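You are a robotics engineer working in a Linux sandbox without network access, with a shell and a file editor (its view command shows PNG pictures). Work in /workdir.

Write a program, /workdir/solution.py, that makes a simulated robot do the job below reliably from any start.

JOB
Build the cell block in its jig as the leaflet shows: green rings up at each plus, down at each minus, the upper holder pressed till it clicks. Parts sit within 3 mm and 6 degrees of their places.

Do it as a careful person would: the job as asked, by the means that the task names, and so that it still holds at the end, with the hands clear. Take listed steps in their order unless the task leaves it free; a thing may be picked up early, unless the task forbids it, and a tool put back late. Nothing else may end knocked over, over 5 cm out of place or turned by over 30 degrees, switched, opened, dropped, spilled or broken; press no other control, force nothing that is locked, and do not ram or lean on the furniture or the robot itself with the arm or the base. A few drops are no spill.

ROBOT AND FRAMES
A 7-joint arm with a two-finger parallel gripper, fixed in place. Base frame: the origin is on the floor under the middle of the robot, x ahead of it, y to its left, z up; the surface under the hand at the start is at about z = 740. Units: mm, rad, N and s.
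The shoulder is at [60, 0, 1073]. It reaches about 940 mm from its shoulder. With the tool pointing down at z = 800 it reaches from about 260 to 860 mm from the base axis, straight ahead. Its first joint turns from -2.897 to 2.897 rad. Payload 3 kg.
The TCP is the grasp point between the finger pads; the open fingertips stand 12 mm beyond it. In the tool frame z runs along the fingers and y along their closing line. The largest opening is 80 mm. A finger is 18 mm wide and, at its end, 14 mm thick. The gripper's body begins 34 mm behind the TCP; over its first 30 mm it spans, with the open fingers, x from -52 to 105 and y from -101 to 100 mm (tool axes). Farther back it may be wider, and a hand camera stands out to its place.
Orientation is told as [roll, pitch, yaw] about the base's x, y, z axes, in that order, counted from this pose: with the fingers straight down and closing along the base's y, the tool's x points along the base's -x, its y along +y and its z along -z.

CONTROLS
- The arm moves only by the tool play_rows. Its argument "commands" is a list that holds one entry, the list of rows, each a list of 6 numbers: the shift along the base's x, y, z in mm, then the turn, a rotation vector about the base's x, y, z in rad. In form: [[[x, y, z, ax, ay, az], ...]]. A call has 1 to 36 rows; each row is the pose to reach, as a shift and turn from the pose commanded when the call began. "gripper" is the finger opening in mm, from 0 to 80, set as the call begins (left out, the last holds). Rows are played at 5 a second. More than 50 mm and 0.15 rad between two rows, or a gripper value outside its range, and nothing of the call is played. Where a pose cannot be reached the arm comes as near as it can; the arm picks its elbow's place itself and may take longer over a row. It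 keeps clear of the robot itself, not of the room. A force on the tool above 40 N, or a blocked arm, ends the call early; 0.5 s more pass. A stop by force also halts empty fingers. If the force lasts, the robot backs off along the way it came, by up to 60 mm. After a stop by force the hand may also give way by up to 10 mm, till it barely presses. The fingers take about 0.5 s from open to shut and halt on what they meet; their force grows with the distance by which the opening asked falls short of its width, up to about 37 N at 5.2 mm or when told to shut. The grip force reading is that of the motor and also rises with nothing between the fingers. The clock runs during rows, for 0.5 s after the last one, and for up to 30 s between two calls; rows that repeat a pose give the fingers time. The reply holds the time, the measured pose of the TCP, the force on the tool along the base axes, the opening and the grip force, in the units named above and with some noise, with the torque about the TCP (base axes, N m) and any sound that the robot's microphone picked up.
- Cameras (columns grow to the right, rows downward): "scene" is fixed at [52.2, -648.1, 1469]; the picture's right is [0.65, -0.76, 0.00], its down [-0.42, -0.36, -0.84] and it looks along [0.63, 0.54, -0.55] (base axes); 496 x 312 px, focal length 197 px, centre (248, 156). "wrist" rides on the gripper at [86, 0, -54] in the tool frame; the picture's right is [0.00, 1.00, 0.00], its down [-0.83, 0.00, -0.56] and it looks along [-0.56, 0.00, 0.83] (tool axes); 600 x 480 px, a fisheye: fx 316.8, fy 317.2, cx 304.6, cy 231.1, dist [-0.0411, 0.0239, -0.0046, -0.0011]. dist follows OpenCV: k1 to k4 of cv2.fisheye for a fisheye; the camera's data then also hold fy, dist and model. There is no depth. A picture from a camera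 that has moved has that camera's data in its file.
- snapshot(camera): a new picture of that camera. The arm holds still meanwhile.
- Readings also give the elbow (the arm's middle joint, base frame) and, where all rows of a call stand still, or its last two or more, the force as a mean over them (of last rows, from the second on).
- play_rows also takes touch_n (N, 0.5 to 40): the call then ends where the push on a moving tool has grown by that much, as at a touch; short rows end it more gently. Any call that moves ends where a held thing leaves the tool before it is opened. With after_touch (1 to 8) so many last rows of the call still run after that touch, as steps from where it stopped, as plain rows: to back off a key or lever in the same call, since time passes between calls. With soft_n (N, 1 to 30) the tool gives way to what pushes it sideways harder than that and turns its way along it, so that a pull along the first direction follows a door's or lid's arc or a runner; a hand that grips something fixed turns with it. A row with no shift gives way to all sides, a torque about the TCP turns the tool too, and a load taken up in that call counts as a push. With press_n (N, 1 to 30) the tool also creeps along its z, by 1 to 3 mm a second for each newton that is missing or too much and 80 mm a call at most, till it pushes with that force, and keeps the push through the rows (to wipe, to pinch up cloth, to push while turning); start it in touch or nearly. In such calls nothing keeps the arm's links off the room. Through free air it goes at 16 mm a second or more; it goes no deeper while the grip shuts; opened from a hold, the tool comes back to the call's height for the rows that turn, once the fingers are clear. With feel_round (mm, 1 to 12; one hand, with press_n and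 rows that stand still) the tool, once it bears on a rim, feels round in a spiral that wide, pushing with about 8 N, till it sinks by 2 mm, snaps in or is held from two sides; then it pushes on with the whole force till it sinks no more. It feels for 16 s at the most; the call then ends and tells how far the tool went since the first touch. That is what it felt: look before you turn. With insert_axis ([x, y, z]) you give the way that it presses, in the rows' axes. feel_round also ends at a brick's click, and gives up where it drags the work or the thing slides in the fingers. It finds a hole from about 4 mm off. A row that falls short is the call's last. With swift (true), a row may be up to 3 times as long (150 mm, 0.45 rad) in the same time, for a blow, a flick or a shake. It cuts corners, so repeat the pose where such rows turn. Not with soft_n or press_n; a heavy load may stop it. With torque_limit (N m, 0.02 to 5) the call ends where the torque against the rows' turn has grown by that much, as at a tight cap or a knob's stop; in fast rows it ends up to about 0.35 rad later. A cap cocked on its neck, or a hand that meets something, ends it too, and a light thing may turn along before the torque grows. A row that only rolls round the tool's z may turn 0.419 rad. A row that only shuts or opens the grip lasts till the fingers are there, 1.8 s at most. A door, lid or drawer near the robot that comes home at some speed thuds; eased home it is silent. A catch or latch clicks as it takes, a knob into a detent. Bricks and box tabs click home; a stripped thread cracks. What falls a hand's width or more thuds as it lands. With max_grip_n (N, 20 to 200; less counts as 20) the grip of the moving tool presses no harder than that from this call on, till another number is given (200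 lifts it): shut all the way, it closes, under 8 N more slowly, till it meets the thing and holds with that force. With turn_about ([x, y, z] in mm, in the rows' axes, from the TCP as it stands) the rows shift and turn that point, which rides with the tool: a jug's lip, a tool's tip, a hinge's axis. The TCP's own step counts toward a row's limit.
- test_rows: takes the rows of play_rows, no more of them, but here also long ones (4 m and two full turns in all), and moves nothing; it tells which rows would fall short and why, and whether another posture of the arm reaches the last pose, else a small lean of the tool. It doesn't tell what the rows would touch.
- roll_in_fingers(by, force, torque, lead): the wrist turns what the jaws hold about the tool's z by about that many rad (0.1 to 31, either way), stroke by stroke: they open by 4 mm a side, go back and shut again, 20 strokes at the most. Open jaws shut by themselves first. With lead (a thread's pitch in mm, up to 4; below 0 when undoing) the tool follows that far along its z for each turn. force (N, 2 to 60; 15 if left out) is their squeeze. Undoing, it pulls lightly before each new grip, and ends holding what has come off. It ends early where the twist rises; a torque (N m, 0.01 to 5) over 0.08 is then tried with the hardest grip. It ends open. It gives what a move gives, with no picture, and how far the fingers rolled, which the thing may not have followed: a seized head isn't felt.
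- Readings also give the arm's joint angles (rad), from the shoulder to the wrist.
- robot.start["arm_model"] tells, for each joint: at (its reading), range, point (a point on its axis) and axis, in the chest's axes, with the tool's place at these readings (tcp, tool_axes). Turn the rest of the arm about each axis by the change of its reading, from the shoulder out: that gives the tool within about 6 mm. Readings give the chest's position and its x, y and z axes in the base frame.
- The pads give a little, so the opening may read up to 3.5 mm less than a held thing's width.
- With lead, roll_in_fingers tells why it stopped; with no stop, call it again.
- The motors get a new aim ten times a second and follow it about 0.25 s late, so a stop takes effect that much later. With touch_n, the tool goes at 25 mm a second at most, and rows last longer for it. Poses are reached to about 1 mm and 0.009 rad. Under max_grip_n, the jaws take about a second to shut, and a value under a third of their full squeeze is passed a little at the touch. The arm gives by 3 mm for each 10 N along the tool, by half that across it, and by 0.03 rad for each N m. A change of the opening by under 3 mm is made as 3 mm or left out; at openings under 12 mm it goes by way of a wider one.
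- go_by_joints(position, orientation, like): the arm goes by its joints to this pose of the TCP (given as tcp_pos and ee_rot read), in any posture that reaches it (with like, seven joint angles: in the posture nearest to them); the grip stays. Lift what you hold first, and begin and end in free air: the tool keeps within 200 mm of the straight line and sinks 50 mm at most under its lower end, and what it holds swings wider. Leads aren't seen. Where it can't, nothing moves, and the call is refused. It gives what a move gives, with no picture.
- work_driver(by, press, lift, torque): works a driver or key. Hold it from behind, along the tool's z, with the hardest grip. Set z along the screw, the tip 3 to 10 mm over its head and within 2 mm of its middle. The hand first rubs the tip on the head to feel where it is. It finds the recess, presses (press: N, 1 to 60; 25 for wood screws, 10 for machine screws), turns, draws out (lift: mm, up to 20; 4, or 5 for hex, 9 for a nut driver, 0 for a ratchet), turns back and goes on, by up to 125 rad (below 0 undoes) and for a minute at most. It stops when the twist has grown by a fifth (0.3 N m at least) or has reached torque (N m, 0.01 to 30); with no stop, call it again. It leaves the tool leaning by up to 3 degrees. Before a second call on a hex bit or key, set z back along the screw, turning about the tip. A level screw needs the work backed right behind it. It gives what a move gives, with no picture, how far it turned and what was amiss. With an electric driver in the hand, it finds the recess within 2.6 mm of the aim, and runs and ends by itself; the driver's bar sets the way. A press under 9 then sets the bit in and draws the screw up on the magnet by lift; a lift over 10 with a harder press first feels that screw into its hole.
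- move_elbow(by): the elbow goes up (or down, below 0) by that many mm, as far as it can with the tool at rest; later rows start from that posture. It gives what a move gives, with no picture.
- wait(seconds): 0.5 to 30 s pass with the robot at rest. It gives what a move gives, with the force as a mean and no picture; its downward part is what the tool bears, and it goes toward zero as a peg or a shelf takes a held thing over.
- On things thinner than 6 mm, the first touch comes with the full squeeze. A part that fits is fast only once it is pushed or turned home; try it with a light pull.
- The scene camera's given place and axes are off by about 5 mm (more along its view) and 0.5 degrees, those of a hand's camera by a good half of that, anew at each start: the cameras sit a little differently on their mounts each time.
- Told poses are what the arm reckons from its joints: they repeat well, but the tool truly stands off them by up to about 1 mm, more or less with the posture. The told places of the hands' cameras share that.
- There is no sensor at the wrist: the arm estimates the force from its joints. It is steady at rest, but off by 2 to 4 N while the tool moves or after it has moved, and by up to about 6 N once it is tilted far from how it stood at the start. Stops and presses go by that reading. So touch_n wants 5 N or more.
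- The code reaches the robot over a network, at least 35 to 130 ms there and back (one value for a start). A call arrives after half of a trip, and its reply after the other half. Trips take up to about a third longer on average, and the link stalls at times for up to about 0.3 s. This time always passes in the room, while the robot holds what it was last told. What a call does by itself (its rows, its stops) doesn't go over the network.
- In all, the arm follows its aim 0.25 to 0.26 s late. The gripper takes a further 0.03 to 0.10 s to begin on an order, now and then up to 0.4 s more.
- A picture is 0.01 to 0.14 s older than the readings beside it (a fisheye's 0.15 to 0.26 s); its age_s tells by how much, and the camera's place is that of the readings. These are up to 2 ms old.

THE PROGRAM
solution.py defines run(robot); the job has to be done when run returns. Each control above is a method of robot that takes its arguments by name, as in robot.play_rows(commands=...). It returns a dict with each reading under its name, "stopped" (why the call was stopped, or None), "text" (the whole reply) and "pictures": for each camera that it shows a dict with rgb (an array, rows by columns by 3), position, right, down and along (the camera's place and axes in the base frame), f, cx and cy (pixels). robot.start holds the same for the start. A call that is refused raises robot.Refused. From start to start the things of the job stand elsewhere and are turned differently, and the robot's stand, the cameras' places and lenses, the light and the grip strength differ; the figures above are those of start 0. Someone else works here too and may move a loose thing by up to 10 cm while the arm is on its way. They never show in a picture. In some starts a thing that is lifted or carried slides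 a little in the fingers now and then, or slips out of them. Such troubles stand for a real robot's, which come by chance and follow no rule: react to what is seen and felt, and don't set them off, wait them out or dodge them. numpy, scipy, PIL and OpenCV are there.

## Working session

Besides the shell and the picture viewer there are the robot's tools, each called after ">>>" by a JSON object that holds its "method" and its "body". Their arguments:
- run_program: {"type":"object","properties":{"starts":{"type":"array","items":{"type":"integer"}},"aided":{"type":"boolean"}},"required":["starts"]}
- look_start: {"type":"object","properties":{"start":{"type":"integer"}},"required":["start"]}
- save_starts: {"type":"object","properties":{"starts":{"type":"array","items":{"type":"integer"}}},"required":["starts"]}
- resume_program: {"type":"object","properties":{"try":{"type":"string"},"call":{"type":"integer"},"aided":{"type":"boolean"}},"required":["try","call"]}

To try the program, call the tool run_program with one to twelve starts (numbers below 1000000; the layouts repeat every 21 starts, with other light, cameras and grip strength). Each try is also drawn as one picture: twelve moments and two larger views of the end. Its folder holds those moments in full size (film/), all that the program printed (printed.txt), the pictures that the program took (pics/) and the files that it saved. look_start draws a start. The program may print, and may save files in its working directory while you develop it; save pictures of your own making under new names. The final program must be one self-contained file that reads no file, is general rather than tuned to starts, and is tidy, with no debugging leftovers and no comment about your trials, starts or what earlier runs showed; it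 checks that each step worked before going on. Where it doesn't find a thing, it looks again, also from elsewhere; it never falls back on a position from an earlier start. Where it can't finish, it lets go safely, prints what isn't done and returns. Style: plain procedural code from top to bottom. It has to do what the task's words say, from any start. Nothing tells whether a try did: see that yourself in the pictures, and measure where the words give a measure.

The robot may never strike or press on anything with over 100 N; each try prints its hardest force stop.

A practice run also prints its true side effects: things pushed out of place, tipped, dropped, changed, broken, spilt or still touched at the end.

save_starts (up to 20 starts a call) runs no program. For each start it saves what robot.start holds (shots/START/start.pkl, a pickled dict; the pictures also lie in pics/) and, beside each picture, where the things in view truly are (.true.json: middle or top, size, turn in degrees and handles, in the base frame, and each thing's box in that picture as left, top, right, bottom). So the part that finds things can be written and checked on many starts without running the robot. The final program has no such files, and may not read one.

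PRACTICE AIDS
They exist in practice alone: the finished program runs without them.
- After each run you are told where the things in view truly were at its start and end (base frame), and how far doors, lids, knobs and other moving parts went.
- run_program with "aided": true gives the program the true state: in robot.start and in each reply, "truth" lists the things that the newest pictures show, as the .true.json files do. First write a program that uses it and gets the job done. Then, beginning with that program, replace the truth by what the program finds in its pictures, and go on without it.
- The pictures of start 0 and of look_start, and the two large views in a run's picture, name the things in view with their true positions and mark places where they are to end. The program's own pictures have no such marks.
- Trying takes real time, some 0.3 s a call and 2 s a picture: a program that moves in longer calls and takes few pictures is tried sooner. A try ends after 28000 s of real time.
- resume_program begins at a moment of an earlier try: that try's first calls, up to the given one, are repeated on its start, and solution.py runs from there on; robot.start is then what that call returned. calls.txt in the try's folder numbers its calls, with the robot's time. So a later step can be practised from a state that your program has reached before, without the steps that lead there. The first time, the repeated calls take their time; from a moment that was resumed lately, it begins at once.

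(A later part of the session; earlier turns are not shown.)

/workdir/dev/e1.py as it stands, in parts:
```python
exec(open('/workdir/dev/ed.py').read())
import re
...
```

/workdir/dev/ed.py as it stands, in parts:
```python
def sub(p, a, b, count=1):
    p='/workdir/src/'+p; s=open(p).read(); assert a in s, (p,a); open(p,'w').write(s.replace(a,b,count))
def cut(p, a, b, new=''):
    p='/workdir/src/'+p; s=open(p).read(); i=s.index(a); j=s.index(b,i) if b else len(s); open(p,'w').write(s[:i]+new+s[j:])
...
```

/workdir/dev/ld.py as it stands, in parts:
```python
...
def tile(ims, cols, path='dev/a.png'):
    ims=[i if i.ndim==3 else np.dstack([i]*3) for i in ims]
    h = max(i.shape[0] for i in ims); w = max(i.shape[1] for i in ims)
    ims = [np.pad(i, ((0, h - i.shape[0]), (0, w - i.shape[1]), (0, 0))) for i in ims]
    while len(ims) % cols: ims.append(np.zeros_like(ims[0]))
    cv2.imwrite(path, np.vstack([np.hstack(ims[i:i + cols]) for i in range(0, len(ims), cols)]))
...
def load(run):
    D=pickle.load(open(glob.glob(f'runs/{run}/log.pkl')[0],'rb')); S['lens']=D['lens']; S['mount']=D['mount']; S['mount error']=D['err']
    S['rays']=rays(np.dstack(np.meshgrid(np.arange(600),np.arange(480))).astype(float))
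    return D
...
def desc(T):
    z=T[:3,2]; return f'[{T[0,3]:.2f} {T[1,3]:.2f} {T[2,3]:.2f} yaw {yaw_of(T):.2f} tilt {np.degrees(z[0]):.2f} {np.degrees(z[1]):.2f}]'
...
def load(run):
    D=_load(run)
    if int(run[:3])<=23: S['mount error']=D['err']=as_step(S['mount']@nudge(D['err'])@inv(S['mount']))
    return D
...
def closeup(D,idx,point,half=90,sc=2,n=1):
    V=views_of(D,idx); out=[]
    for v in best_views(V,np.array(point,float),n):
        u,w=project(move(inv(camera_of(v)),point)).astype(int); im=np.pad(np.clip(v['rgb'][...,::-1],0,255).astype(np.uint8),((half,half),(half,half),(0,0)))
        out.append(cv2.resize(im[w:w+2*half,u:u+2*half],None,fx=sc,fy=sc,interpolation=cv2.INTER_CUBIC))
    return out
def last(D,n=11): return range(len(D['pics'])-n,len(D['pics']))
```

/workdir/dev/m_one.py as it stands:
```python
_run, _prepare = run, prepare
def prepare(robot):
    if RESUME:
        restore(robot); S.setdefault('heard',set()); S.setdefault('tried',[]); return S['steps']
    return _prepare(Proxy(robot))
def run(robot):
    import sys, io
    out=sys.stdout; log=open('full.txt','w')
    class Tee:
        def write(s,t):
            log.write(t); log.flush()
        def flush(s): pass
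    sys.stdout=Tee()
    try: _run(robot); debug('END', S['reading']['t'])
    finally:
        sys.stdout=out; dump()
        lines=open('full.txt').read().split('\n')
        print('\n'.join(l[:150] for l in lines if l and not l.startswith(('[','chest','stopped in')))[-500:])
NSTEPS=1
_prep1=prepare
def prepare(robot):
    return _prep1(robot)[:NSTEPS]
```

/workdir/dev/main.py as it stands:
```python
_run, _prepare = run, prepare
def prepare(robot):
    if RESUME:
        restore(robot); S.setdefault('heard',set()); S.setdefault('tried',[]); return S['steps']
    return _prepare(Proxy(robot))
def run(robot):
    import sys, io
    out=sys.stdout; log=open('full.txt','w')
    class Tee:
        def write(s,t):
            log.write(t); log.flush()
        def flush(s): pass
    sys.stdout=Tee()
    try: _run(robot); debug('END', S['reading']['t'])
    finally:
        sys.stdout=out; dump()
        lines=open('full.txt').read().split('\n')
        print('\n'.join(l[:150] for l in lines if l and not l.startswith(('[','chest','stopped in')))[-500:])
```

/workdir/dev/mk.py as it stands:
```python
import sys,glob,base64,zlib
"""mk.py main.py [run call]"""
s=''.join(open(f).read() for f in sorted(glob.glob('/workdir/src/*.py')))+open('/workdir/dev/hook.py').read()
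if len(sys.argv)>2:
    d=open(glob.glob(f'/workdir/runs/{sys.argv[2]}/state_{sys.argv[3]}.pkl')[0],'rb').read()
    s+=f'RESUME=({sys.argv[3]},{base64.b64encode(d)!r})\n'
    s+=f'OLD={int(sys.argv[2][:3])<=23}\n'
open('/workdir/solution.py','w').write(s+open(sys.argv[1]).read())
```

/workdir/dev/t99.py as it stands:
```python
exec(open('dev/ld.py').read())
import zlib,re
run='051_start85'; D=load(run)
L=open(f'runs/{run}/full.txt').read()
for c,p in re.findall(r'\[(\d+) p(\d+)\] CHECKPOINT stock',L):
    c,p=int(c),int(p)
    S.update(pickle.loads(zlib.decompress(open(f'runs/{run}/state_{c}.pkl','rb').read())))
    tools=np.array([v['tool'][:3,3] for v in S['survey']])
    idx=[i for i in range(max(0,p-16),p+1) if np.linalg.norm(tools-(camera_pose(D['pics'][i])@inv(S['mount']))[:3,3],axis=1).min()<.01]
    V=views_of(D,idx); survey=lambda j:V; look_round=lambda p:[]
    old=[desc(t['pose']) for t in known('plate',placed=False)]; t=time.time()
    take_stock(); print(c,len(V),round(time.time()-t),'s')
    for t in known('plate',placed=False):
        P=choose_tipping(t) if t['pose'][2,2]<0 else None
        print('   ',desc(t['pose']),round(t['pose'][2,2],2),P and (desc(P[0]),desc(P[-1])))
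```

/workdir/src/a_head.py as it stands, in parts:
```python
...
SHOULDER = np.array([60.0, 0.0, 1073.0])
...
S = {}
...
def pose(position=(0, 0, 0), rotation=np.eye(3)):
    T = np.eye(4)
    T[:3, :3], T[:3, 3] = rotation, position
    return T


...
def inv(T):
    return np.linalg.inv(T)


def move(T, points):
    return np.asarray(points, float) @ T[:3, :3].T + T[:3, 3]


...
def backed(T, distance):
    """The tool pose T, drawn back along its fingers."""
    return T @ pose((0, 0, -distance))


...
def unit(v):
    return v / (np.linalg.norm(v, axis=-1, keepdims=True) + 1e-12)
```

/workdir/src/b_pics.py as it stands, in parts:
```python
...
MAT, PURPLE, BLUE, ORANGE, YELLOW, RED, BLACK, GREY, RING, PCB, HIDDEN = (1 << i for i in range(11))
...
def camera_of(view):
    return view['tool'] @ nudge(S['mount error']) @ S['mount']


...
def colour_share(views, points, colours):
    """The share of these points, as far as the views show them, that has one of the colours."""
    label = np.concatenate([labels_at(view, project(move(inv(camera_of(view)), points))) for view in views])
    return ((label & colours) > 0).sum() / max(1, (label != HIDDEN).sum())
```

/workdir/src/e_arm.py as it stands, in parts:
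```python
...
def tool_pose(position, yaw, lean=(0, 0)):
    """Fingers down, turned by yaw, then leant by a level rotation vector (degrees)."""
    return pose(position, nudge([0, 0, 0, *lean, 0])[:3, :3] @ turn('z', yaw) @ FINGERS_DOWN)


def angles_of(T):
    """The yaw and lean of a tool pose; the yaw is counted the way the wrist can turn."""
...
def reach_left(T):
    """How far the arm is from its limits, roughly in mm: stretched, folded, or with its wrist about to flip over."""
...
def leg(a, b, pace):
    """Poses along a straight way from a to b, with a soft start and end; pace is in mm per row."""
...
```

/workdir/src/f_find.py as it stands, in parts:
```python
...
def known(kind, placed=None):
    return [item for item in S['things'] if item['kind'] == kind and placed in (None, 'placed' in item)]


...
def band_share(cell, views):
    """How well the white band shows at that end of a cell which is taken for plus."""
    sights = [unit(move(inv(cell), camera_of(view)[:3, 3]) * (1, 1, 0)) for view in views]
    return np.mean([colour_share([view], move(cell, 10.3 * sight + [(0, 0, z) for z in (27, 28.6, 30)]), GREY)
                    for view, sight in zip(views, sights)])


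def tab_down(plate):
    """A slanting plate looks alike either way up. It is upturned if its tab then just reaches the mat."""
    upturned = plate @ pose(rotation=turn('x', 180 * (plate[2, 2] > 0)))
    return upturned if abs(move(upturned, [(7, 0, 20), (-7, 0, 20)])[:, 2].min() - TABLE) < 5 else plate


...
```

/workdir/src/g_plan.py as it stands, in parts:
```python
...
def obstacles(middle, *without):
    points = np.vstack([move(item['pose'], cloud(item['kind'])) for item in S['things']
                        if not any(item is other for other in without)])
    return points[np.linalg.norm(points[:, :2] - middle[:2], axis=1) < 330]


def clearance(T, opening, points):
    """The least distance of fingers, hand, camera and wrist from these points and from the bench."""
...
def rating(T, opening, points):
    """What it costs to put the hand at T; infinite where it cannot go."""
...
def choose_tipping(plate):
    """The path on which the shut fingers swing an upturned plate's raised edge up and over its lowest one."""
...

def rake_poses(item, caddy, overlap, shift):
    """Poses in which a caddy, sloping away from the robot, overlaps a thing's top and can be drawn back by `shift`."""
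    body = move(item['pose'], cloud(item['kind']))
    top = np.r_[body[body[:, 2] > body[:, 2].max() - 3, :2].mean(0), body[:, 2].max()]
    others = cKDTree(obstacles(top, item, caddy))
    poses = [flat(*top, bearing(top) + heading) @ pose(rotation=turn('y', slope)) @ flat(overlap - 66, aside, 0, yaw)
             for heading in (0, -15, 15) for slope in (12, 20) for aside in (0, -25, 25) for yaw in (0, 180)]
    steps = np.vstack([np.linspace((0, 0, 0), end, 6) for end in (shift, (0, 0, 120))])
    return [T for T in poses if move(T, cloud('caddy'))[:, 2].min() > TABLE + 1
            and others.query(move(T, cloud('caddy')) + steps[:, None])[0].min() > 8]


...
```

```bash
cd /workdir && cat runs/051_start85/full.txt | cut -c1-200 | head -150; diff src_050/h_hand.py src/h_hand.py; diff src_050/g_plan.py src/g_plan.py;  diff src_050/f_find.py src/f_find.py
```

```text
[389 p-1] CHECKPOINT 
[389 p-1] STEP nickel plate 1
[391 p0] base [ 0.14 -0.23  0.18  0.    0.    0.06] 0.99
[391 p0] PART plate [ 540.5  -349.59  739.38] [-78.44   0.     0.  ] [ 0. -0. 15.]
[394 p1] locate plate [-0.32  0.02  1.42] 0.94
[396 p2] locate plate [-0.14  0.21 -0.38] 0.94
[396 p2] locate plate [ 0.08 -0.18 -0.16] 0.94
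[403 p2] pick plate [ 0.37 -0.15 -0.25 -0.29  0.11  0.28] width 0.8 44.4
[406 p2] FORCED DROP plate (100, -14, 20)
nickel plate 1: the plate was dropped on purpose
[428 p11] CHECKPOINT stock
[428 p11] STEP nickel plate 1
[430 p11] straight [0.888, -0.197, 0.028, 2.431, 0.007, 0.908, -0.003] [ 0.27 -0.08  0.3 ]
[432 p12] base [-0.18  0.06  0.07  0.    0.   -0.01] 0.98
[432 p12] PART plate [ 587.12 -207.72  739.87] [-33.2   0.    0. ] [ 0. -0. 15.]
[434 p13] locate plate [ 0.46 -0.69  0.67] 0.95
[436 p14] locate plate [-0.01  0.32 -0.27] 0.92
[436 p14] locate plate [ 0.1  -0.21 -0.18] 0.93
[439 p14] pick plate [ 0.06 -0.04  0.3  -0.11  0.23  0.12] width 0.8 43.7
[442 p15] grip [-0.07  0.19  0.    0.06  0.03  0.09] [1.0, 0.94, 0.88, 0.88, 0.88, -0.12, -0.12, 0.88, 0.88, 0.88, 0.83]
[442 p15] base [-0.   -0.07  0.05  0.    0.   -0.04] 1.0
[444 p15] settled [-0.01 -0.04  0.12 -0.12 -0.09 -0.11] [0.9, 0.1, 0.3]
[445 p15] down [-0.2  -0.54 -0.39 -0.06 -0.09 -0.11] [0.7, -0.1, 0.8]
[449 p16] placed [0.72 0.07 1.33] [0.   0.   0.01] 0.94
[449 p16] CHECKPOINT 
[449 p16] STEP nickel plate 2
[451 p17] base [ 0.13  0.26  0.29  0.    0.   -0.01] 0.99
[451 p17] PART plate [ 553.89 -166.97  740.66] [16.23  0.    0.  ] [-0.  0. 15.]
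[453 p18] locate plate [-2.88  1.18  0.26] 0.94
[455 p19] locate plate [-0.23 -0.03 -0.46] 0.94
[455 p19] locate plate [ 0.18  0.04 -0.17] 0.95
[462 p19] pick plate [-0.13 -0.47 -0.12 -0.    0.11  0.26] width 0.8 44.1
[464 p19] FORCED DROP plate (30, -45, 0)
nickel plate 2: the plate was dropped on purpose
[470 p19] straight [0.143, -0.197, -0.002, 2.431, 0.003, 0.906, -0.003] [0.26 0.28 0.1 ]
[488 p28] CHECKPOINT stock
[488 p28] STEP nickel plate 2
[490 p29] base [ 0.07 -0.28  0.21  0.    0.    0.03] 0.99
[490 p29] PART plate [ 472.29 -245.56  740.14] [-47.97   0.     0.  ] [ 0. -0. 15.]
[492 p30] locate plate [ 0.2  -0.44  0.62] 0.96
[494 p31] locate plate [-0.39  0.06 -0.22] 0.96
[494 p31] locate plate [ 0.27 -0.12 -0.26] 0.96
[501 p31] pick plate [-0.12 -0.22 -0.31 -0.29  0.   -0.06] width 0.8 44.0
[504 p32] grip [-0.43 -0.01 -0.   -0.28 -0.08  0.18] [0.95, 0.89, 0.83, 0.83, 0.68, -0.12, -0.12, 0.83, 0.83, 0.83, 0.83]
[504 p32] base [-0.16  0.19 -0.19  0.    0.   -0.03] 0.96
[510 p32] settled [-0.24  0.9  -0.11 -0.11  0.43 -0.04] [1.2, 0.1, -0.5]
[511 p32] down [ 0.06  0.7  -0.71 -0.11  0.26 -0.03] [-0.1, 0.0, 5.3]
[515 p33] placed [-0.81  0.44  0.7 ] [0.   0.   0.13] 0.96
[515 p33] CHECKPOINT 
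[515 p33] STEP nickel plate 3
[517 p34] base [ 0.32 -0.06  0.3   0.    0.   -0.03] 0.99
[517 p34] nearer plate [387.36 -15.03 761.89] [ 28.01 -38.17  -4.34] [ 0.  0. -0.] [ 537.92 -291.88  764.47]
[519 p35] locate plate [-4.76  6.81  9.44] 0.62
[521 p36] locate plate [-11.94  -3.45   2.51] 0.59
[521 p36] locate plate [  6.3   -7.18 -11.78] 0.54
[528 p36] pick plate [-0.12 -0.43 -0.04  0.17 -0.19 -0.09] width 0.0 44.0
nickel plate 3: the fingers missed the plate
[555 p48] placed [0. 0. 0.] [0. 0. 0.] 0.0
[555 p48] stray [596.38  50.76 832.37] plate [560.34 33.48 832.79 yaw -87.41 tilt -6.78 -54.06] [0.0, 0.21, 0.25, 0.0, 0.19, 0.22]
[555 p48] stray [595.24 100.03 833.7 ] plate [579.35 116.64 866.29 yaw 124.50 tilt -50.32 -23.58] [0.0, 0.45, 0.4, 0.0, 0.47, 0.42]
[555 p48] stray [595.4  160.03 833.7 ] plate [561.25 167.15 859.73 yaw 140.12 tilt 48.11 20.34] [0.0, 0.0, 0.0, 0.0, 0.0, 0.0]
[555 p48] stray [595.07  40.03 833.7 ] plate [565.23 15.10 820.25 yaw 4.88 tilt 30.74 -5.08] [0.13, 0.29, 0.0, 0.13, 0.26, 0.0]
[555 p48] CHECKPOINT stock
[555 p48] STEP nickel plate 3
[557 p49] base [ 0.08 -0.02  0.27  0.    0.    0.05] 0.99
nickel plate 3: no plate was found
[578 p58] propped plate [383.57 -18.62 757.77 yaw 121.08 tilt 22.51 -36.99] 0.4262295081967213 0.8913043478260869
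[578 p58] CHECKPOINT stock
[578 p58] STEP nickel plate 3
[580 p59] base [-0.29  0.1   0.32  0.    0.   -0.05] 0.99
[580 p59] drag plate [384.50 -20.15 788.15 yaw 180.00 tilt 0.00 0.00] [ 84.57 -30.78   0.  ]
[582 p59] touch [384.90 -20.20 782.10 yaw -179.89 tilt 0.17 -0.23] [1.4, -0.9, -0.4]
[583 p59] >> stopped in row 15: the force on the tool passed its limit at {} [448.0, -43.0, 752.2]
[583 p59] dragged [448.00 -43.00 752.20 yaw -179.89 tilt 0.00 -0.11] [-0.5, 0.1, 2.4]
nickel plate 3: the plate could not be gripped and has been dragged into the open
[604 p68] CHECKPOINT stock
[604 p68] STEP nickel plate 3
[606 p69] base [ 0.14 -0.1   0.27  0.    0.    0.02] 0.99
[606 p69] nearer plate [388.8    4.26 756.59] [-56.06  29.41  -4.07] [33.38 -0.   13.49] [ 537.83 -292.03  764.47]
[609 p70] locate plate [-0.21 -0.71  0.77] 0.9
[611 p71] locate plate [-0.47  0.54 -0.24] 0.94
[611 p71] locate plate [ 0.49  0.03 -0.64] 0.92
[614 p71] >> stopped in row 1: the force on the tool passed its limit at  {} [368.3, -7.8, 773.3]
[614 p71] pick plate [ 0.25 -0.   -0.43 -0.19  0.21  0.32] width 13.5 0.0
nickel plate 3: the fingers missed the plate
[641 p83] placed [0. 0. 0.] [ 0.  0. -0.] 0.0
[641 p83] stray [596.38  50.83 832.37] plate [560.22 37.02 843.27 yaw -89.54 tilt -9.10 -55.06] [0.24, 0.28, 0.2, 0.21, 0.27, 0.28]
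[641 p83] stray [595.17  99.85 833.77] plate [582.52 121.12 860.12 yaw 123.88 tilt 50.60 23.53] [0.0, 0.51, 0.44, 0.24, 0.48, 0.44]
[641 p83] stray [595.34 159.84 833.77] plate [561.18 166.96 859.80 yaw 140.12 tilt 48.11 20.34] [0.0, 0.0, 0.0, 0.0, 0.0, 0.0]
[641 p83] stray [595.01  39.85 833.77] plate [557.85 28.99 809.37 yaw -93.20 tilt 20.33 -50.85] [0.35, 0.38, 0.28, 0.33, 0.32, 0.19]
[641 p83] CHECKPOINT stock
[641 p83] STEP nickel plate 3
[643 p84] base [-0.36  0.03  0.28  0.    0.    0.02] 0.99
nickel plate 3: no plate was found
[664 p93] CHECKPOINT stock
[664 p93] STEP nickel plate 3
[666 p94] base [ 0.11  0.03  0.34  0.    0.   -0.02] 0.99
[666 p94] nearer plate [384.59   0.58 756.61] [-60.62   5.36  -8.76] [45.  0.  0.] [ 538.09 -291.6   764.47]
[668 p95] locate plate [-0.78 -0.17  1.21] 0.94
[670 p96] locate plate [ 0.17  0.38 -0.62] 0.92
[670 p96] locate plate [ 0.14 -0.23 -0.27] 0.93
[674 p96] pick plate [-0.46  0.87 -0.91  0.1  -0.01 -0.07] width 6.0 43.7
[680 p96] landed [-0.55 -0.19  1.83 -0.02 -0.25  0.12] [1.5, 0.7, -1.3]
nickel plate 3: a plate was the wrong way up and has been tipped over
[687 p96] straight [-0.576, -0.199, 0.049, 2.435, 0.009, 0.902, -0.003] [ 0.29 -0.24  0.1 ]
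[705 p105] CHECKPOINT stock
[705 p105] STEP nickel plate 3
[707 p106] base [ 0.13  0.09  0.22  0.    0.   -0.  ] 0.99
[707 p106] PART plate [ 538.73 -278.95  740.32] [-0.34  0.    0.  ] [-0.  0. 15.]
[709 p107] locate plate [ 0.23 -0.87  0.42] 0.94
[711 p108] locate plate [ 0.12 -0.04 -0.16] 0.9
[711 p108] locate plate [-0.1   0.01  0.12] 0.92
[717 p108] pick plate [-0.21  0.34  0.1   0.11  0.    0.36] width 0.8 43.9
[719 p108] FORCED DROP plate (-40, 45, 40)
nickel plate 3: the plate was dropped on purpose
[725 p108] straight [0.232, -0.197, 0.005, 2.431, 0.0, 0.909, 0.005] [-0.38 -0.15  0.3 ]
[743 p117] CHECKPOINT stock
[743 p117] STEP nickel plate 3
[745 p118] base [ 0.04 -0.09  0.15  0.    0.    0.05] 0.99
[745 p118] drag plate [790.70 75.54 777.95 yaw 150.00 tilt 12.84 -7.41] [-45.    77.94   0.  ]
[747 p118] touch [791.50 75.80 774.60 yaw 149.98 tilt 13.15 -7.46] [1.3, -0.7, 3.4]
[748 p118] dragged [747.80 149.60 753.90 yaw 149.81 tilt 13.10 -7.76] [4.8, -7.5, 5.2]
nickel plate 3: the plate could not be gripped and has been dragged into the open
[769 p127] propped plate [791.23 74.00 756.03 yaw -104.42 tilt 31.55 -7.38] 0.6216216216216216 0.7718120805369127
[769 p127] CHECKPOINT stock
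[769 p127] STEP nickel plate 3
[771 p128] base [-0.51 -0.14  0.17  0.    0.   -0.05] 0.99
[771 p128] drag plate [789.82 75.29 776.80 yaw 150.00 tilt 12.84 -7.41] [-45.    77.94   0.  ]
[773 p128] touch [789.30 80.40 772.00 yaw 150.21 tilt 12.98 -6.97] [0.8, -1.0, 0.8]
[774 p128] dragged [746.10 153.90 754.00 yaw 150.21 tilt 13.20 -7.36] [5.9, -6.5, 7.1]
nickel plate 3: the plate could not be gripped and has been dragged into the open
[779 p128] straight [0.215, -0.195, 0.005, 2.431, 0.0, 0.908, 0.002] [ 0.15 -0.18  0.2 ]
[797 p137] CHECKPOINT stock
[797 p137] STEP nickel plate 3
[799 p138] base [0.45 0.13 0.18 0.   0.   0.04] 0.99
[799 p138] drag plate [788.68 74.78 776.22 yaw 150.00 tilt 12.84 -7.41] [-45.    77.94   0.  ]
[801 p138] touch [790.00 75.90 774.30 yaw 149.98 tilt 12.91 -7.33] [0.7, -0.2, 1.0]
[802 p138] dragged [745.80 151.00 754.10 yaw 149.98 tilt 12.99 -7.51] [3.4, -7.3, 5.9]
nickel plate 3: the plate could not be gripped and has been dragged into the open
[823 p147] propped plate [789.55 73.37 757.04 yaw -106.43 tilt 31.62 -8.03] 0.42953020134228187 0.8289473684210527
[823 p147] CHECKPOINT stock
[823 p147] STEP nickel plate 3
[825 p148] base [-0.09  0.14  0.22  0.    0.   -0.02] 0.98
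[825 p148] drag plate [788.19 74.63 777.80 yaw 150.00 tilt 12.84 -7.41] [-45.    77.94   0.  ]
[827 p148] touch [788.30 78.00 772.80 yaw 149.98 tilt 13.23 -7.32] [0.6, -0.2, 1.4]
[828 p148] dragged [745.30 152.20 754.10 yaw 149.98 tilt 13.41 -7.55] [4.1, -8.1, 6.9]
nickel plate 3: the plate could not be gripped and has been dragged into the open
[833 p148] straight [0.23, -0.199, -0.01, 2.435, -0.003, 0.902, 0.0] [0.14 0.17 0.2 ]
[851 p157] CHECKPOINT stock
[851 p157] STEP nickel plate 3
307,309d306
<     if item['kind'] == 'plate' and end_up(item) != 1:
<         # Likewise a plate that is held by an edge falls on its face.
<         tilts, roll = [65], 0
359a357,370
> def tip_over(plate):
>     """Push an upturned plate over onto its face."""
>     locate(plate, look_round(plate['pose'][:3, 3]))
>     path = choose_tipping(plate)
>     if path is None:
>         drag_into_the_open(plate)
>     debug('tip', desc(plate['pose']), desc(path[0]), desc(path[-1]))
>     travel(backed(path[0], 45), gripper=0.0)
>     glide(path[0], pace=5, touch_n=12)
>     follow(path + [path[-1]] * 3, touch_n=12)
>     debug('tipped', desc(S['tool']), look() and S['reading']['contact_force'])
>     raise Trouble('a plate was the wrong way up and has been tipped over')
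> 
> 
390c401,403
<     if end_up(item) == -sign or item['kind'] == 'plate' and not end_up(item):
---
>     if item['kind'] == 'plate' and item['pose'][2, 2] < 0:
>         tip_over(item)
>     if end_up(item) == -sign:
394c407,408
<     if end_up(item) == 0 and choose_grasp(item, on_the_mat(item, sign), grasps(item, roughly=True)) is None:
---
>     lying = end_up(item) == 0 and item['kind'] != 'plate'
>     if lying and choose_grasp(item, on_the_mat(item, sign), grasps(item, roughly=True)) is None:
86c86
<     copy = thing(kind, pose(rotation=turn('x', 0 if standing == 1 else 90)))
---
>     copy = thing(kind, pose(rotation=turn('x', 0 if standing == 1 or kind == 'plate' else 90)))
102,104d101
<     if kind == 'plate' and standing != 1:
<         return [grasp(copy, (0, 0, 29), yaw, tilt, 0.4, 10, roll=roll)
<                 for yaw in (0, 180) for tilt in either_way(22) for roll in either_way(54, (0, 24, 30, 36, 45, 54))]
184a182,198
> 
> 
> def choose_tipping(plate):
>     """The path on which the shut fingers swing an upturned plate's raised edge up and over its lowest one."""
>     low, _, _, high = sorted(move(plate['pose'], [(22.5, 0, 0), (-22.5, 0, 0), (0, 27, 0), (0, -27, 0)]), key=lambda p: p[2])
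>     length, way, out = np.linalg.norm(high - low), unit((low - high) * (1, 1, 0)), unit((high - SHOULDER) * (1, 1, 0))
>     angles = np.linspace(np.arcsin((high - low)[2] / length), 2.0, 20)
>     arc = low + length * (np.outer(np.sin(angles), (0, 0, 1)) - np.outer(np.cos(angles), way))
>     others, heading = obstacles(high, plate), np.degrees(np.arctan2(way[1], way[0]))
>     for outward, under, yaw in product((0, 15, -15, 30, 40), (20, 0, -15), (0, 180)):
>         T = tool_pose((0, 0, 0), heading + yaw, np.cross(outward * out + under * way, (0, 0, 1))[:2])
>         # The fingers rise a little faster than the edge, so that their friction lifts it.
>         path = [pose(p) @ T @ pose((-9 * np.sign(T[:3, 0] @ way), 0, z)) for p, z in zip(arc, np.linspace(5, -3, 20))]
>         path = leg(pose(-10 * way) @ path[0], path[0], 3) + path
>         if all(rating(U, 0, others) < 20 for U in path[::4] + [backed(path[0], 45)]):
>             return path
>     return None
68a69,73
> def alike(kind):
>     """The known things that have a part's colour."""
>     return known(kind) + known('jig') * (kind == 'plate')
> 
> 
127a133,138
> def tab_down(plate):
>     """A slanting plate looks alike either way up. It is upturned if its tab then just reaches the mat."""
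>     upturned = plate @ pose(rotation=turn('x', 180 * (plate[2, 2] > 0)))
>     return upturned if abs(move(upturned, [(7, 0, 20), (-7, 0, 20)])[:, 2].min() - TABLE) < 5 else plate
> 
> 
139c150
<     return T, share
---
>     return tab_down(T) if kind == 'plate' else T, share
170c181
<     masked = [blot_out(view, [item for item in known(kind) if item['pose'][2, 3] > floor - 10]) for view in views]
---
>     masked = [blot_out(view, [item for item in alike(kind) if item['pose'][2, 3] > floor - 10]) for view in views]
179,181c190,194
<     # With so much grey about, a plate has to match well and to lie about level.
<     likely = share > 0.42 if kind != 'plate' else share > 0.65 and abs(T[2, 2]) > 0.75
<     add_if_new(kind, T, likely and move(T, cloud(kind))[:, 2].min() > floor - 5)
---
>     likely = share > 0.42 and move(T, cloud(kind))[:, 2].min() > floor - 5
>     if kind == 'plate':
>         # With so much grey about, a plate has to match well, and on the block to lie about level.
>         T, likely = tab_down(T), likely and share > 0.65 and (floor == TABLE or abs(T[2, 2]) > 0.75)
>     add_if_new(kind, T, likely)
202,203d214
<     if pattern == 'upturned plate':
<         return [flat(x, y, TABLE + 16, yaw + a) @ pose(rotation=turn('x', 143.5)) for a in (0, 90, 180, 270)]
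248,249c259
<     for pattern, least_share in (('plate', 0.75), ('upturned plate', 0.7), ('plate', 0.55)):
<         add_things('plate', pattern, views, 0.4, least_share)
---
>     add_things('plate', 'plate', views, 0.4, 0.75)
257,258c267,268
<     for kind in filter(missing, ('lower holder', 'cell', 'board', 'upper holder')):
<         masked = [blot_out(view, known(kind)) for view in views]
---
>     for kind in filter(missing, PARTS):
>         masked = [blot_out(view, alike(kind)) for view in views]
262a273
>     add_things('plate', 'plate', views, 0.4, 0.55)
```

```bash
cd /workdir && time python dev/t99.py 2>&1 | cut -c1-220
```

```text
numpy/_core/fromnumeric.py:3860: RuntimeWarning: Mean of empty slice.
  return _methods._mean(a, axis=axis, dtype=dtype,
numpy/_core/_methods.py:144: RuntimeWarning: invalid value encountered in scalar divide
  ret = ret.dtype.type(ret / rcount)
428 9 7 s
    [471.81 -245.27 740.82 yaw 132.16 tilt 0.00 0.00] 1.0 None
    [587.12 -207.72 739.87 yaw 146.80 tilt 0.00 0.00] 1.0 None
    [553.89 -166.97 740.66 yaw 16.23 tilt 0.00 0.00] 1.0 None
stray [386.56 -15.58 765.  ] plate [383.73 -18.34 757.78 yaw -58.31 tilt -23.09 36.77] [0.92, 0.92, 0.92, 0.86, 0.86, 0.86]
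488 9 8 s
    [472.29 -245.56 740.14 yaw 132.03 tilt 0.00 0.00] 1.0 None
    [383.73 -18.34 757.78 yaw -58.31 tilt -23.09 36.77] -0.65 ('[367.06 8.66 769.83 yaw 121.69 tilt 0.00 0.00]', '[396.55 -39.11 784.65 yaw 121.69 tilt 0.00 0.00]')
stray [246.57 308.25 765.  ] plate [250.78 311.87 841.89 yaw -163.62 tilt 12.11 -56.00] [0.28, 0.26, 0.2, 0.32, 0.25, 0.2]
stray [ 252.57 -319.75  765.  ] plate [272.00 -281.11 778.29 yaw 155.78 tilt -28.46 -17.32] [0.0, 0.0, 0.0, 0.0, 0.0, 0.0]
555 9 10 s
propped plate [383.57 -18.62 757.77 yaw 121.08 tilt 22.51 -36.99] 0.4262295081967213 0.8913043478260869
578 9 7 s
    [383.57 -18.62 757.77 yaw 121.08 tilt -22.51 36.99] -0.65 ('[367.16 8.61 769.77 yaw 121.08 tilt 0.00 0.00]', '[396.20 -39.57 784.68 yaw 121.08 tilt 0.00 0.00]')
stray [392.57   6.29 765.  ] plate [388.79 4.27 756.56 yaw -59.69 tilt -28.55 -15.77] [0.94, 0.96, 0.96, 0.96, 0.96, 0.96]
604 9 8 s
    [388.79 4.27 756.56 yaw -59.69 tilt -28.55 -15.77] -0.82 ('[355.13 -15.94 766.93 yaw -149.02 tilt 0.00 0.00]', '[419.38 22.63 793.30 yaw -149.02 tilt 0.00 0.00]')
stray [246.58 306.06 765.  ] plate [248.82 311.00 826.21 yaw -127.83 tilt -14.57 54.98] [0.32, 0.27, 0.24, 0.31, 0.27, 0.24]
stray [ 252.58 -317.94  765.  ] plate [267.80 -276.30 797.60 yaw 151.67 tilt -32.95 -20.89] [0.0, 0.57, 0.0, 0.0, 0.52, 0.0]
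641 9 10 s
stray [382.55   0.65 765.  ] plate [384.58 0.58 756.63 yaw -60.60 tilt -28.60 -15.75] [0.95, 0.95, 0.95, 0.91, 0.91, 0.91]
664 9 8 s
    [384.58 0.58 756.63 yaw -60.60 tilt -28.60 -15.75] -0.82 ('[350.48 -18.84 767.01 yaw -150.33 tilt 0.00 0.00]', '[415.57 18.23 793.34 yaw -150.33 tilt 0.00 0.00]')
705 9 6 s
    [538.73 -278.95 740.32 yaw -0.34 tilt 0.00 0.00] 1.0 None
stray [784.56  76.32 765.  ] plate [790.91 78.63 750.72 yaw 167.75 tilt -29.12 13.49] [0.52, 0.52, 0.52, 0.51, 0.51, 0.51]
stray [246.56 308.32 765.  ] plate [253.28 303.88 829.17 yaw 7.23 tilt 7.69 -56.66] [0.25, 0.39, 0.5, 0.25, 0.33, 0.38]
743 9 10 s
stray [784.56  76.32 765.  ] plate [791.37 73.95 755.74 yaw -104.50 tilt -32.03 7.47] [0.77, 0.77, 0.77, 0.77, 0.77, 0.77]
769 9 9 s
    [791.37 73.95 755.74 yaw -104.50 tilt 32.03 -7.47] -0.82 None
stray [782.53  75.02 765.  ] plate [790.25 73.44 755.20 yaw 73.51 tilt -31.54 8.17] [0.78, 0.78, 0.78, 0.78, 0.78, 0.78]
797 9 9 s
    [790.25 73.44 755.20 yaw 73.51 tilt 31.54 -8.17] -0.82 None
stray [782.56  74.3  765.  ] plate [788.42 77.94 750.94 yaw -15.77 tilt -28.05 14.76] [0.53, 0.53, 0.53, 0.54, 0.53, 0.52]
stray [248.56 306.3  765.  ] plate [254.09 304.81 824.69 yaw -176.94 tilt 14.71 -7.24] [0.45, 0.45, 0.45, 0.45, 0.45, 0.45]
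823 9 11 s
stray [782.56  76.49 765.  ] plate [789.45 73.88 755.87 yaw 72.17 tilt -31.12 9.33] [0.83, 0.83, 0.83, 0.83, 0.83, 0.83]
851 9 9 s
    [789.45 73.88 755.87 yaw 72.17 tilt 31.12 -9.33] -0.82 None
real	1m53.068s
user	2m14.953s
sys	0m1.397s
```

```bash
cd /workdir && cat > dev/t100.py <<'E'
exec(open('dev/ld.py').read())
import zlib,re
run='051_start85'; D=load(run)
S.update(pickle.loads(zlib.decompress(open(f'runs/{run}/state_851.pkl','rb').read())))
for t in S['things']:
    if t['kind'] in('leaflet','plate','caddy','jig','stand'): print(t['kind'],desc(t['pose']))
plate=known('plate',placed=False)[0]; plate['pose']=tab_down(plate['pose']); print(desc(plate['pose']))
low, _, _, high = sorted(move(plate['pose'], [(22.5, 0, 0), (-22.5, 0, 0), (0, 27, 0), (0, -27, 0)]), key=lambda p: p[2])
print(low,high)
length, way, out = np.linalg.norm(high - low), unit((low - high) * (1, 1, 0)), unit((high - SHOULDER) * (1, 1, 0))
angles = np.linspace(np.arcsin((high - low)[2] / length), 2.0, 20)
arc = low + length * (np.outer(np.sin(angles), (0, 0, 1)) - np.outer(np.cos(angles), way))
others, heading = obstacles(high, plate), np.degrees(np.arctan2(way[1], way[0]))
for outward, under, yaw in product((0, 15, -15, 30, 40), (20, 0, -15), (0, 180)):
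    T = tool_pose((0, 0, 0), heading + yaw, np.cross(outward * out + under * way, (0, 0, 1))[:2])
    path = [pose(p) @ T @ pose((-9 * np.sign(T[:3, 0] @ way), 0, z)) for p, z in zip(arc, np.linspace(5, -3, 20))]
    path = leg(pose(-10 * way) @ path[0], path[0], 3) + path
    U=path[0]
    print(outward,under,yaw,np.array([reach_left(U),clearance(U,0,others),angles_of(U)[0]]),np.array([rating(U, 0, others) for U in path[::4] + [backed(path[0], 45)]]))
tile(closeup(D,last(D,30),plate['pose'][:3,3],100,2,4),4)
E
python dev/t100.py
```

```text
jig [595.40 100.28 748.56 yaw -90.16 tilt 0.00 -0.00]
plate [595.65 149.12 824.37 yaw -89.62 tilt 0.00 0.00]
plate [596.15 100.08 824.37 yaw -89.63 tilt 0.00 0.00]
leaflet [849.13 188.28 740.00 yaw -102.00 tilt 28.02 -5.96]
caddy [744.44 -208.17 739.40 yaw 103.68 tilt 0.00 0.00]
caddy [699.61 378.30 739.85 yaw 91.86 tilt 0.00 0.00]
plate [789.22 73.94 756.21 yaw 72.24 tilt 31.18 -9.25]
stand [555.45 574.39 741.49 yaw 14.73 tilt 0.00 0.00]
[789.22 73.94 756.21 yaw 72.24 tilt 31.18 -9.25]
[768.12  80.94 740.89] [810.32  66.94 771.53]
0 20 0 [-35.15   0.   161.65] [inf inf inf inf inf inf inf]
0 20 180 [-35.15   0.   -18.35] [ inf  inf  inf  inf 5.07 4.25  inf]
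0 0 0 [ 30.79   0.   161.65] [  inf   inf   inf   inf   inf 12.56   inf]
0 0 180 [ 30.79   0.   -18.35] [ inf  inf  inf 4.23 4.24 4.25  inf]
0 -15 0 [ 71.59   0.   161.65] [ inf  inf  inf  inf 5.43 5.42  inf]
0 -15 180 [ 71.59   0.   -18.35] [ inf  inf 4.36 4.23 4.24 4.25 4.22]
15 20 0 [ 18.61   0.   161.65] [inf inf inf inf inf inf inf]
15 20 180 [ 18.61   0.   -18.35] [ inf  inf  inf 4.55 4.24 4.25  inf]
15 0 0 [ 74.93   0.   161.65] [ inf  inf  inf  inf 5.43 5.42  inf]
15 0 180 [ 74.93   0.   -18.35] [ inf  inf 4.22 4.23 4.24 4.25 4.22]
15 -15 0 [-25.97   0.   161.65] [inf inf inf inf inf inf inf]
15 -15 180 [-25.97   0.   -18.35] [inf inf inf inf inf inf inf]
-15 20 0 [-91.57 -44.72 161.65] [inf inf inf inf inf inf inf]
-15 20 180 [-91.57   0.   -18.35] [inf inf inf inf inf inf inf]
-15 0 0 [-21.95   0.   161.65] [inf inf inf inf inf inf inf]
-15 0 180 [-21.95   0.   -18.35] [ inf  inf  inf  inf 4.67 4.25  inf]
-15 -15 0 [ 26.52   0.   161.65] [  inf   inf   inf   inf   inf 11.18   inf]
-15 -15 180 [ 26.52   0.   -18.35] [ inf  inf  inf 6.26 4.24 4.25  inf]
30 20 0 [ 64.99   0.   161.65] [  inf   inf   inf   inf 12.54  5.42   inf]
30 20 180 [ 64.99   0.   -18.35] [ inf  inf 4.43 4.23 4.24 4.25 4.21]
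30 0 0 [-51.69   0.   161.65] [inf inf inf inf inf inf inf]
30 0 180 [-51.69   0.   -18.35] [inf inf inf inf inf inf inf]
30 -15 0 [-145.69  -33.43  161.65] [inf inf inf inf inf inf inf]
30 -15 180 [-145.69  -74.64  -18.35] [inf inf inf inf inf inf inf]
40 20 0 [ 48.64   0.   161.65] [  inf   inf   inf 19.   11.45   inf   inf]
40 20 180 [ 48.64   0.   -18.35] [  inf 28.48  4.23  4.23 10.26   inf  4.21]
40 0 0 [-131.25  -22.12  161.65] [inf inf inf inf inf inf inf]
40 0 180 [-131.25  -47.29  -18.35] [inf inf inf inf inf inf inf]
40 -15 0 [-212.66  -64.04  161.65] [inf inf inf inf inf inf inf]
40 -15 180 [-212.66 -136.48  -18.35] [inf inf inf inf inf inf inf]
```

View /workdir/dev/a.png

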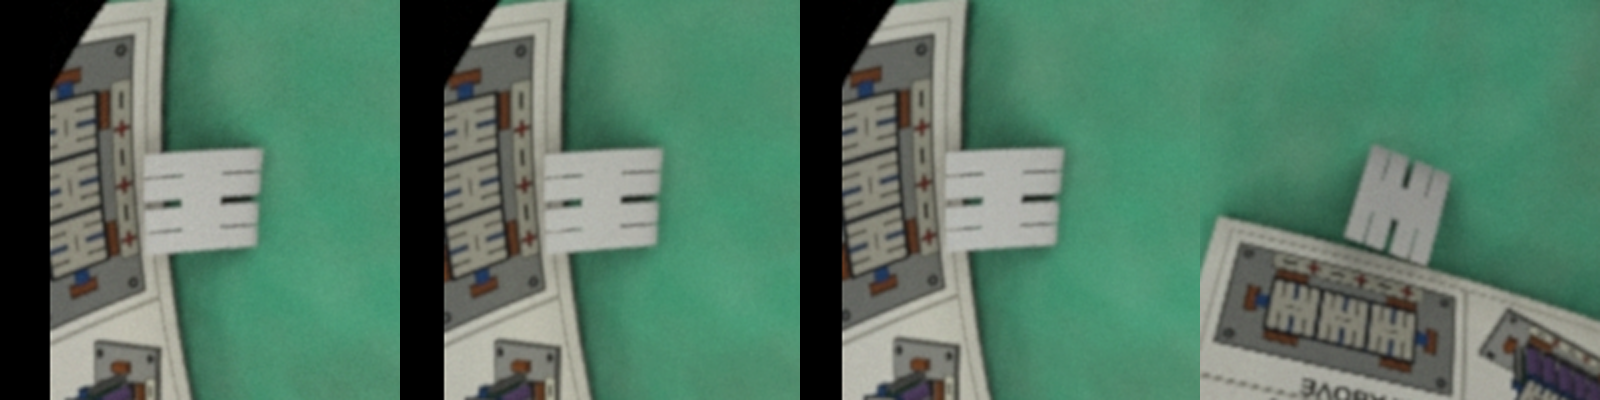

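```bash
cd /workdir && cat > /tmp/e.py <<'E'
exec(open('/workdir/dev/ed.py').read())
cut(G,"def choose_tipping(plate):","def rake_poses",'''def choose_tipping(plate):
    """The path on which the shut fingers swing an upturned plate's raised edge up and over its lowest one."""
    edges = move(plate['pose'], [(22.5, 0, 0), (-22.5, 0, 0), (0, 27, 0), (0, -27, 0)])
    low, high = edges[edges[:, 2].argmin()], edges[edges[:, 2].argmax()]
    length, way, out = np.linalg.norm(high - low), unit((low - high) * (1, 1, 0)), unit((high - SHOULDER) * (1, 1, 0))
    angles = np.linspace(np.arcsin((high - low)[2] / length), 2.0, 20)
    arc = low + length * (np.outer(np.sin(angles), (0, 0, 1)) - np.outer(np.cos(angles), way))
    others, heading = obstacles(high, plate), np.degrees(np.arctan2(way[1], way[0]))
    for depth, outward, under, yaw in product((4, -4), (0, 15, -15, 30, 40), (20, 0, -15), (0, 180)):
        T = tool_pose((0, 0, 0), heading + yaw, np.cross(outward * out + under * way, (0, 0, 1))[:2])
        # The fingers rise a little faster than the edge, so that their friction lifts it.
        path = [pose(p) @ T @ pose((-9 * np.sign(T[:3, 0] @ way), 0, z)) for p, z in zip(arc, np.linspace(depth, -6, 20))]
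        path = leg(pose(-4 * way) @ path[0], path[0], 2) + path
        if all(rating(U, 0, others) < 30 for U in path[::4] + [backed(path[0], 45)]):
            return path
    return None


''')
sub(F,'''    sights = [unit(move(inv(cell), camera_of(view)[:3, 3]) * (1, 1, 0)) for view in views]
    return np.mean([colour_share([view], move(cell, 10.3 * sight + [(0, 0, z) for z in (27, 28.6, 30)]), GREY)
                    for view, sight in zip(views, sights)])''','''    sights = [unit(move(inv(cell), camera_of(view)[:3, 3]) * (1, 1, 0)) for view in views]
    return sum(colour_share([view], move(cell, 10.3 * sight + [(0, 0, z) for z in (27, 28.6, 30)]), GREY) / len(views)
               for view, sight in zip(views, sights))''')
E
python /tmp/e.py; cat dev/ed.py; cat >> dev/t100.py <<'E'
P=choose_tipping(plate); print(P and (desc(P[0]),desc(P[-1])))
E
python dev/t100.py | tail -1; python dev/mk.py dev/m_one.py 051_start85 604
```

```text
def sub(p, a, b, count=1):
    p='/workdir/src/'+p; s=open(p).read(); assert a in s, (p,a); open(p,'w').write(s.replace(a,b,count))
def cut(p, a, b, new=''):
    p='/workdir/src/'+p; s=open(p).read(); i=s.index(a); j=s.index(b,i) if b else len(s); open(p,'w').write(s[:i]+new+s[j:])
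A,B,C,Dd,Ee,F,G,H,I='a_head.py b_pics.py c_models.py d_fit.py e_arm.py f_find.py g_plan.py h_hand.py i_job.py'.split()
('[819.45 63.37 777.53 yaw 160.92 tilt 14.77 1.32]', '[753.50 85.02 797.92 yaw 160.92 tilt 14.77 1.32]')
```

>>> {"method": "resume_program", "body": {"try": "051_start85", "call": 604}}

```text
start 85: the program ran to its end; ended at 2264 s after 457 calls; force stops 1, the hardest at 40 N; side effects: none; picture: runs/052_start85/film.png
truly, at the start (base frame, mm): black lower holder middle [731.0, 200.0, 776.0], turned -85.0 degrees; green sensing board middle [556.0, 574.0, 781.0], turned 15.0 degrees; banded cell middle [931.0, -108.0, 775.0], turned 36.0 degrees; banded cell middle [722.0, -215.0, 781.0], turned -13.0 degrees; banded cell middle [778.0, -249.0, 781.0], turned 128.0 degrees; banded cell middle [733.0, -260.0, 781.0], turned 81.0 degrees; banded cell middle [802.0, -103.0, 775.0], turned 37.0 degrees; banded cell middle [582.0, 285.0, 775.0], turned 17.0 degrees; banded cell middle [712.0, -170.0, 781.0], turned -107.0 degrees; banded cell middle [725.0, 333.0, 781.0], turned -166.0 degrees; banded cell middle [698.0, 485.0, 775.0], turned 104.0 degrees; banded cell middle [502.0, 427.0, 775.0], turned -50.0 degrees; banded cell middle [677.0, 377.0, 781.0], turned 53.0 degrees; banded cell middle [721.0, 425.0, 781.0], turned 6.0 degrees; tabbed nickel plate middle [472.0, -247.0, 750.0], turned 132.0 degrees; tabbed nickel plate middle [540.0, -350.0, 750.0], turned 101.0 degrees
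truly, at the end (base frame, mm): black lower holder middle [595.0, 99.0, 786.0], turned -90.0 degrees; banded cell middle [578.0, 62.0, 787.0], turned -26.0 degrees; banded cell middle [613.0, 63.0, 787.0], turned -29.0 degrees; banded cell middle [578.0, 87.0, 787.0], turned 125.0 degrees; banded cell middle [578.0, 112.0, 787.0], turned -12.0 degrees; banded cell middle [578.0, 38.0, 787.0], turned -3.0 degrees; banded cell middle [613.0, 38.0, 788.0], turned -139.0 degrees; banded cell middle [578.0, 161.0, 787.0], turned -94.0 degrees; banded cell middle [578.0, 136.0, 787.0], turned 113.0 degrees; tabbed nickel plate middle [595.0, 100.0, 835.0], turned -90.0 degrees; tabbed nickel plate middle [535.0, 98.0, 760.0], turned -82.0 degrees; tabbed nickel plate middle [596.0, 149.0, 835.0], turned -90.0 degrees; blue upper holder middle [596.0, 99.0, 821.0], turned -90.0 degrees; yellow cell caddy middle [745.0, -210.0, 752.0], turned -76.0 degrees; leaflet middle [944.0, 162.0, 873.0], turned -102.0 degrees
over
nickel plate 3: a plate was the wrong way up and has been tipped over
nickel plate 3: a plate was the wrong way up and has been tipped over
nickel plate 3: a plate was the wrong way up and has been tipped over
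nickel plate 3: a plate was the wrong way up and has been tipped over
nickel plate 3: a plate was the wrong way up and has been tipped over
nickel plate 3: no plate was found
nickel plate 3: the arm stopped: out of reach
Stopped: gave up on the nickel plate 3. Not done: nickel plate 3
```

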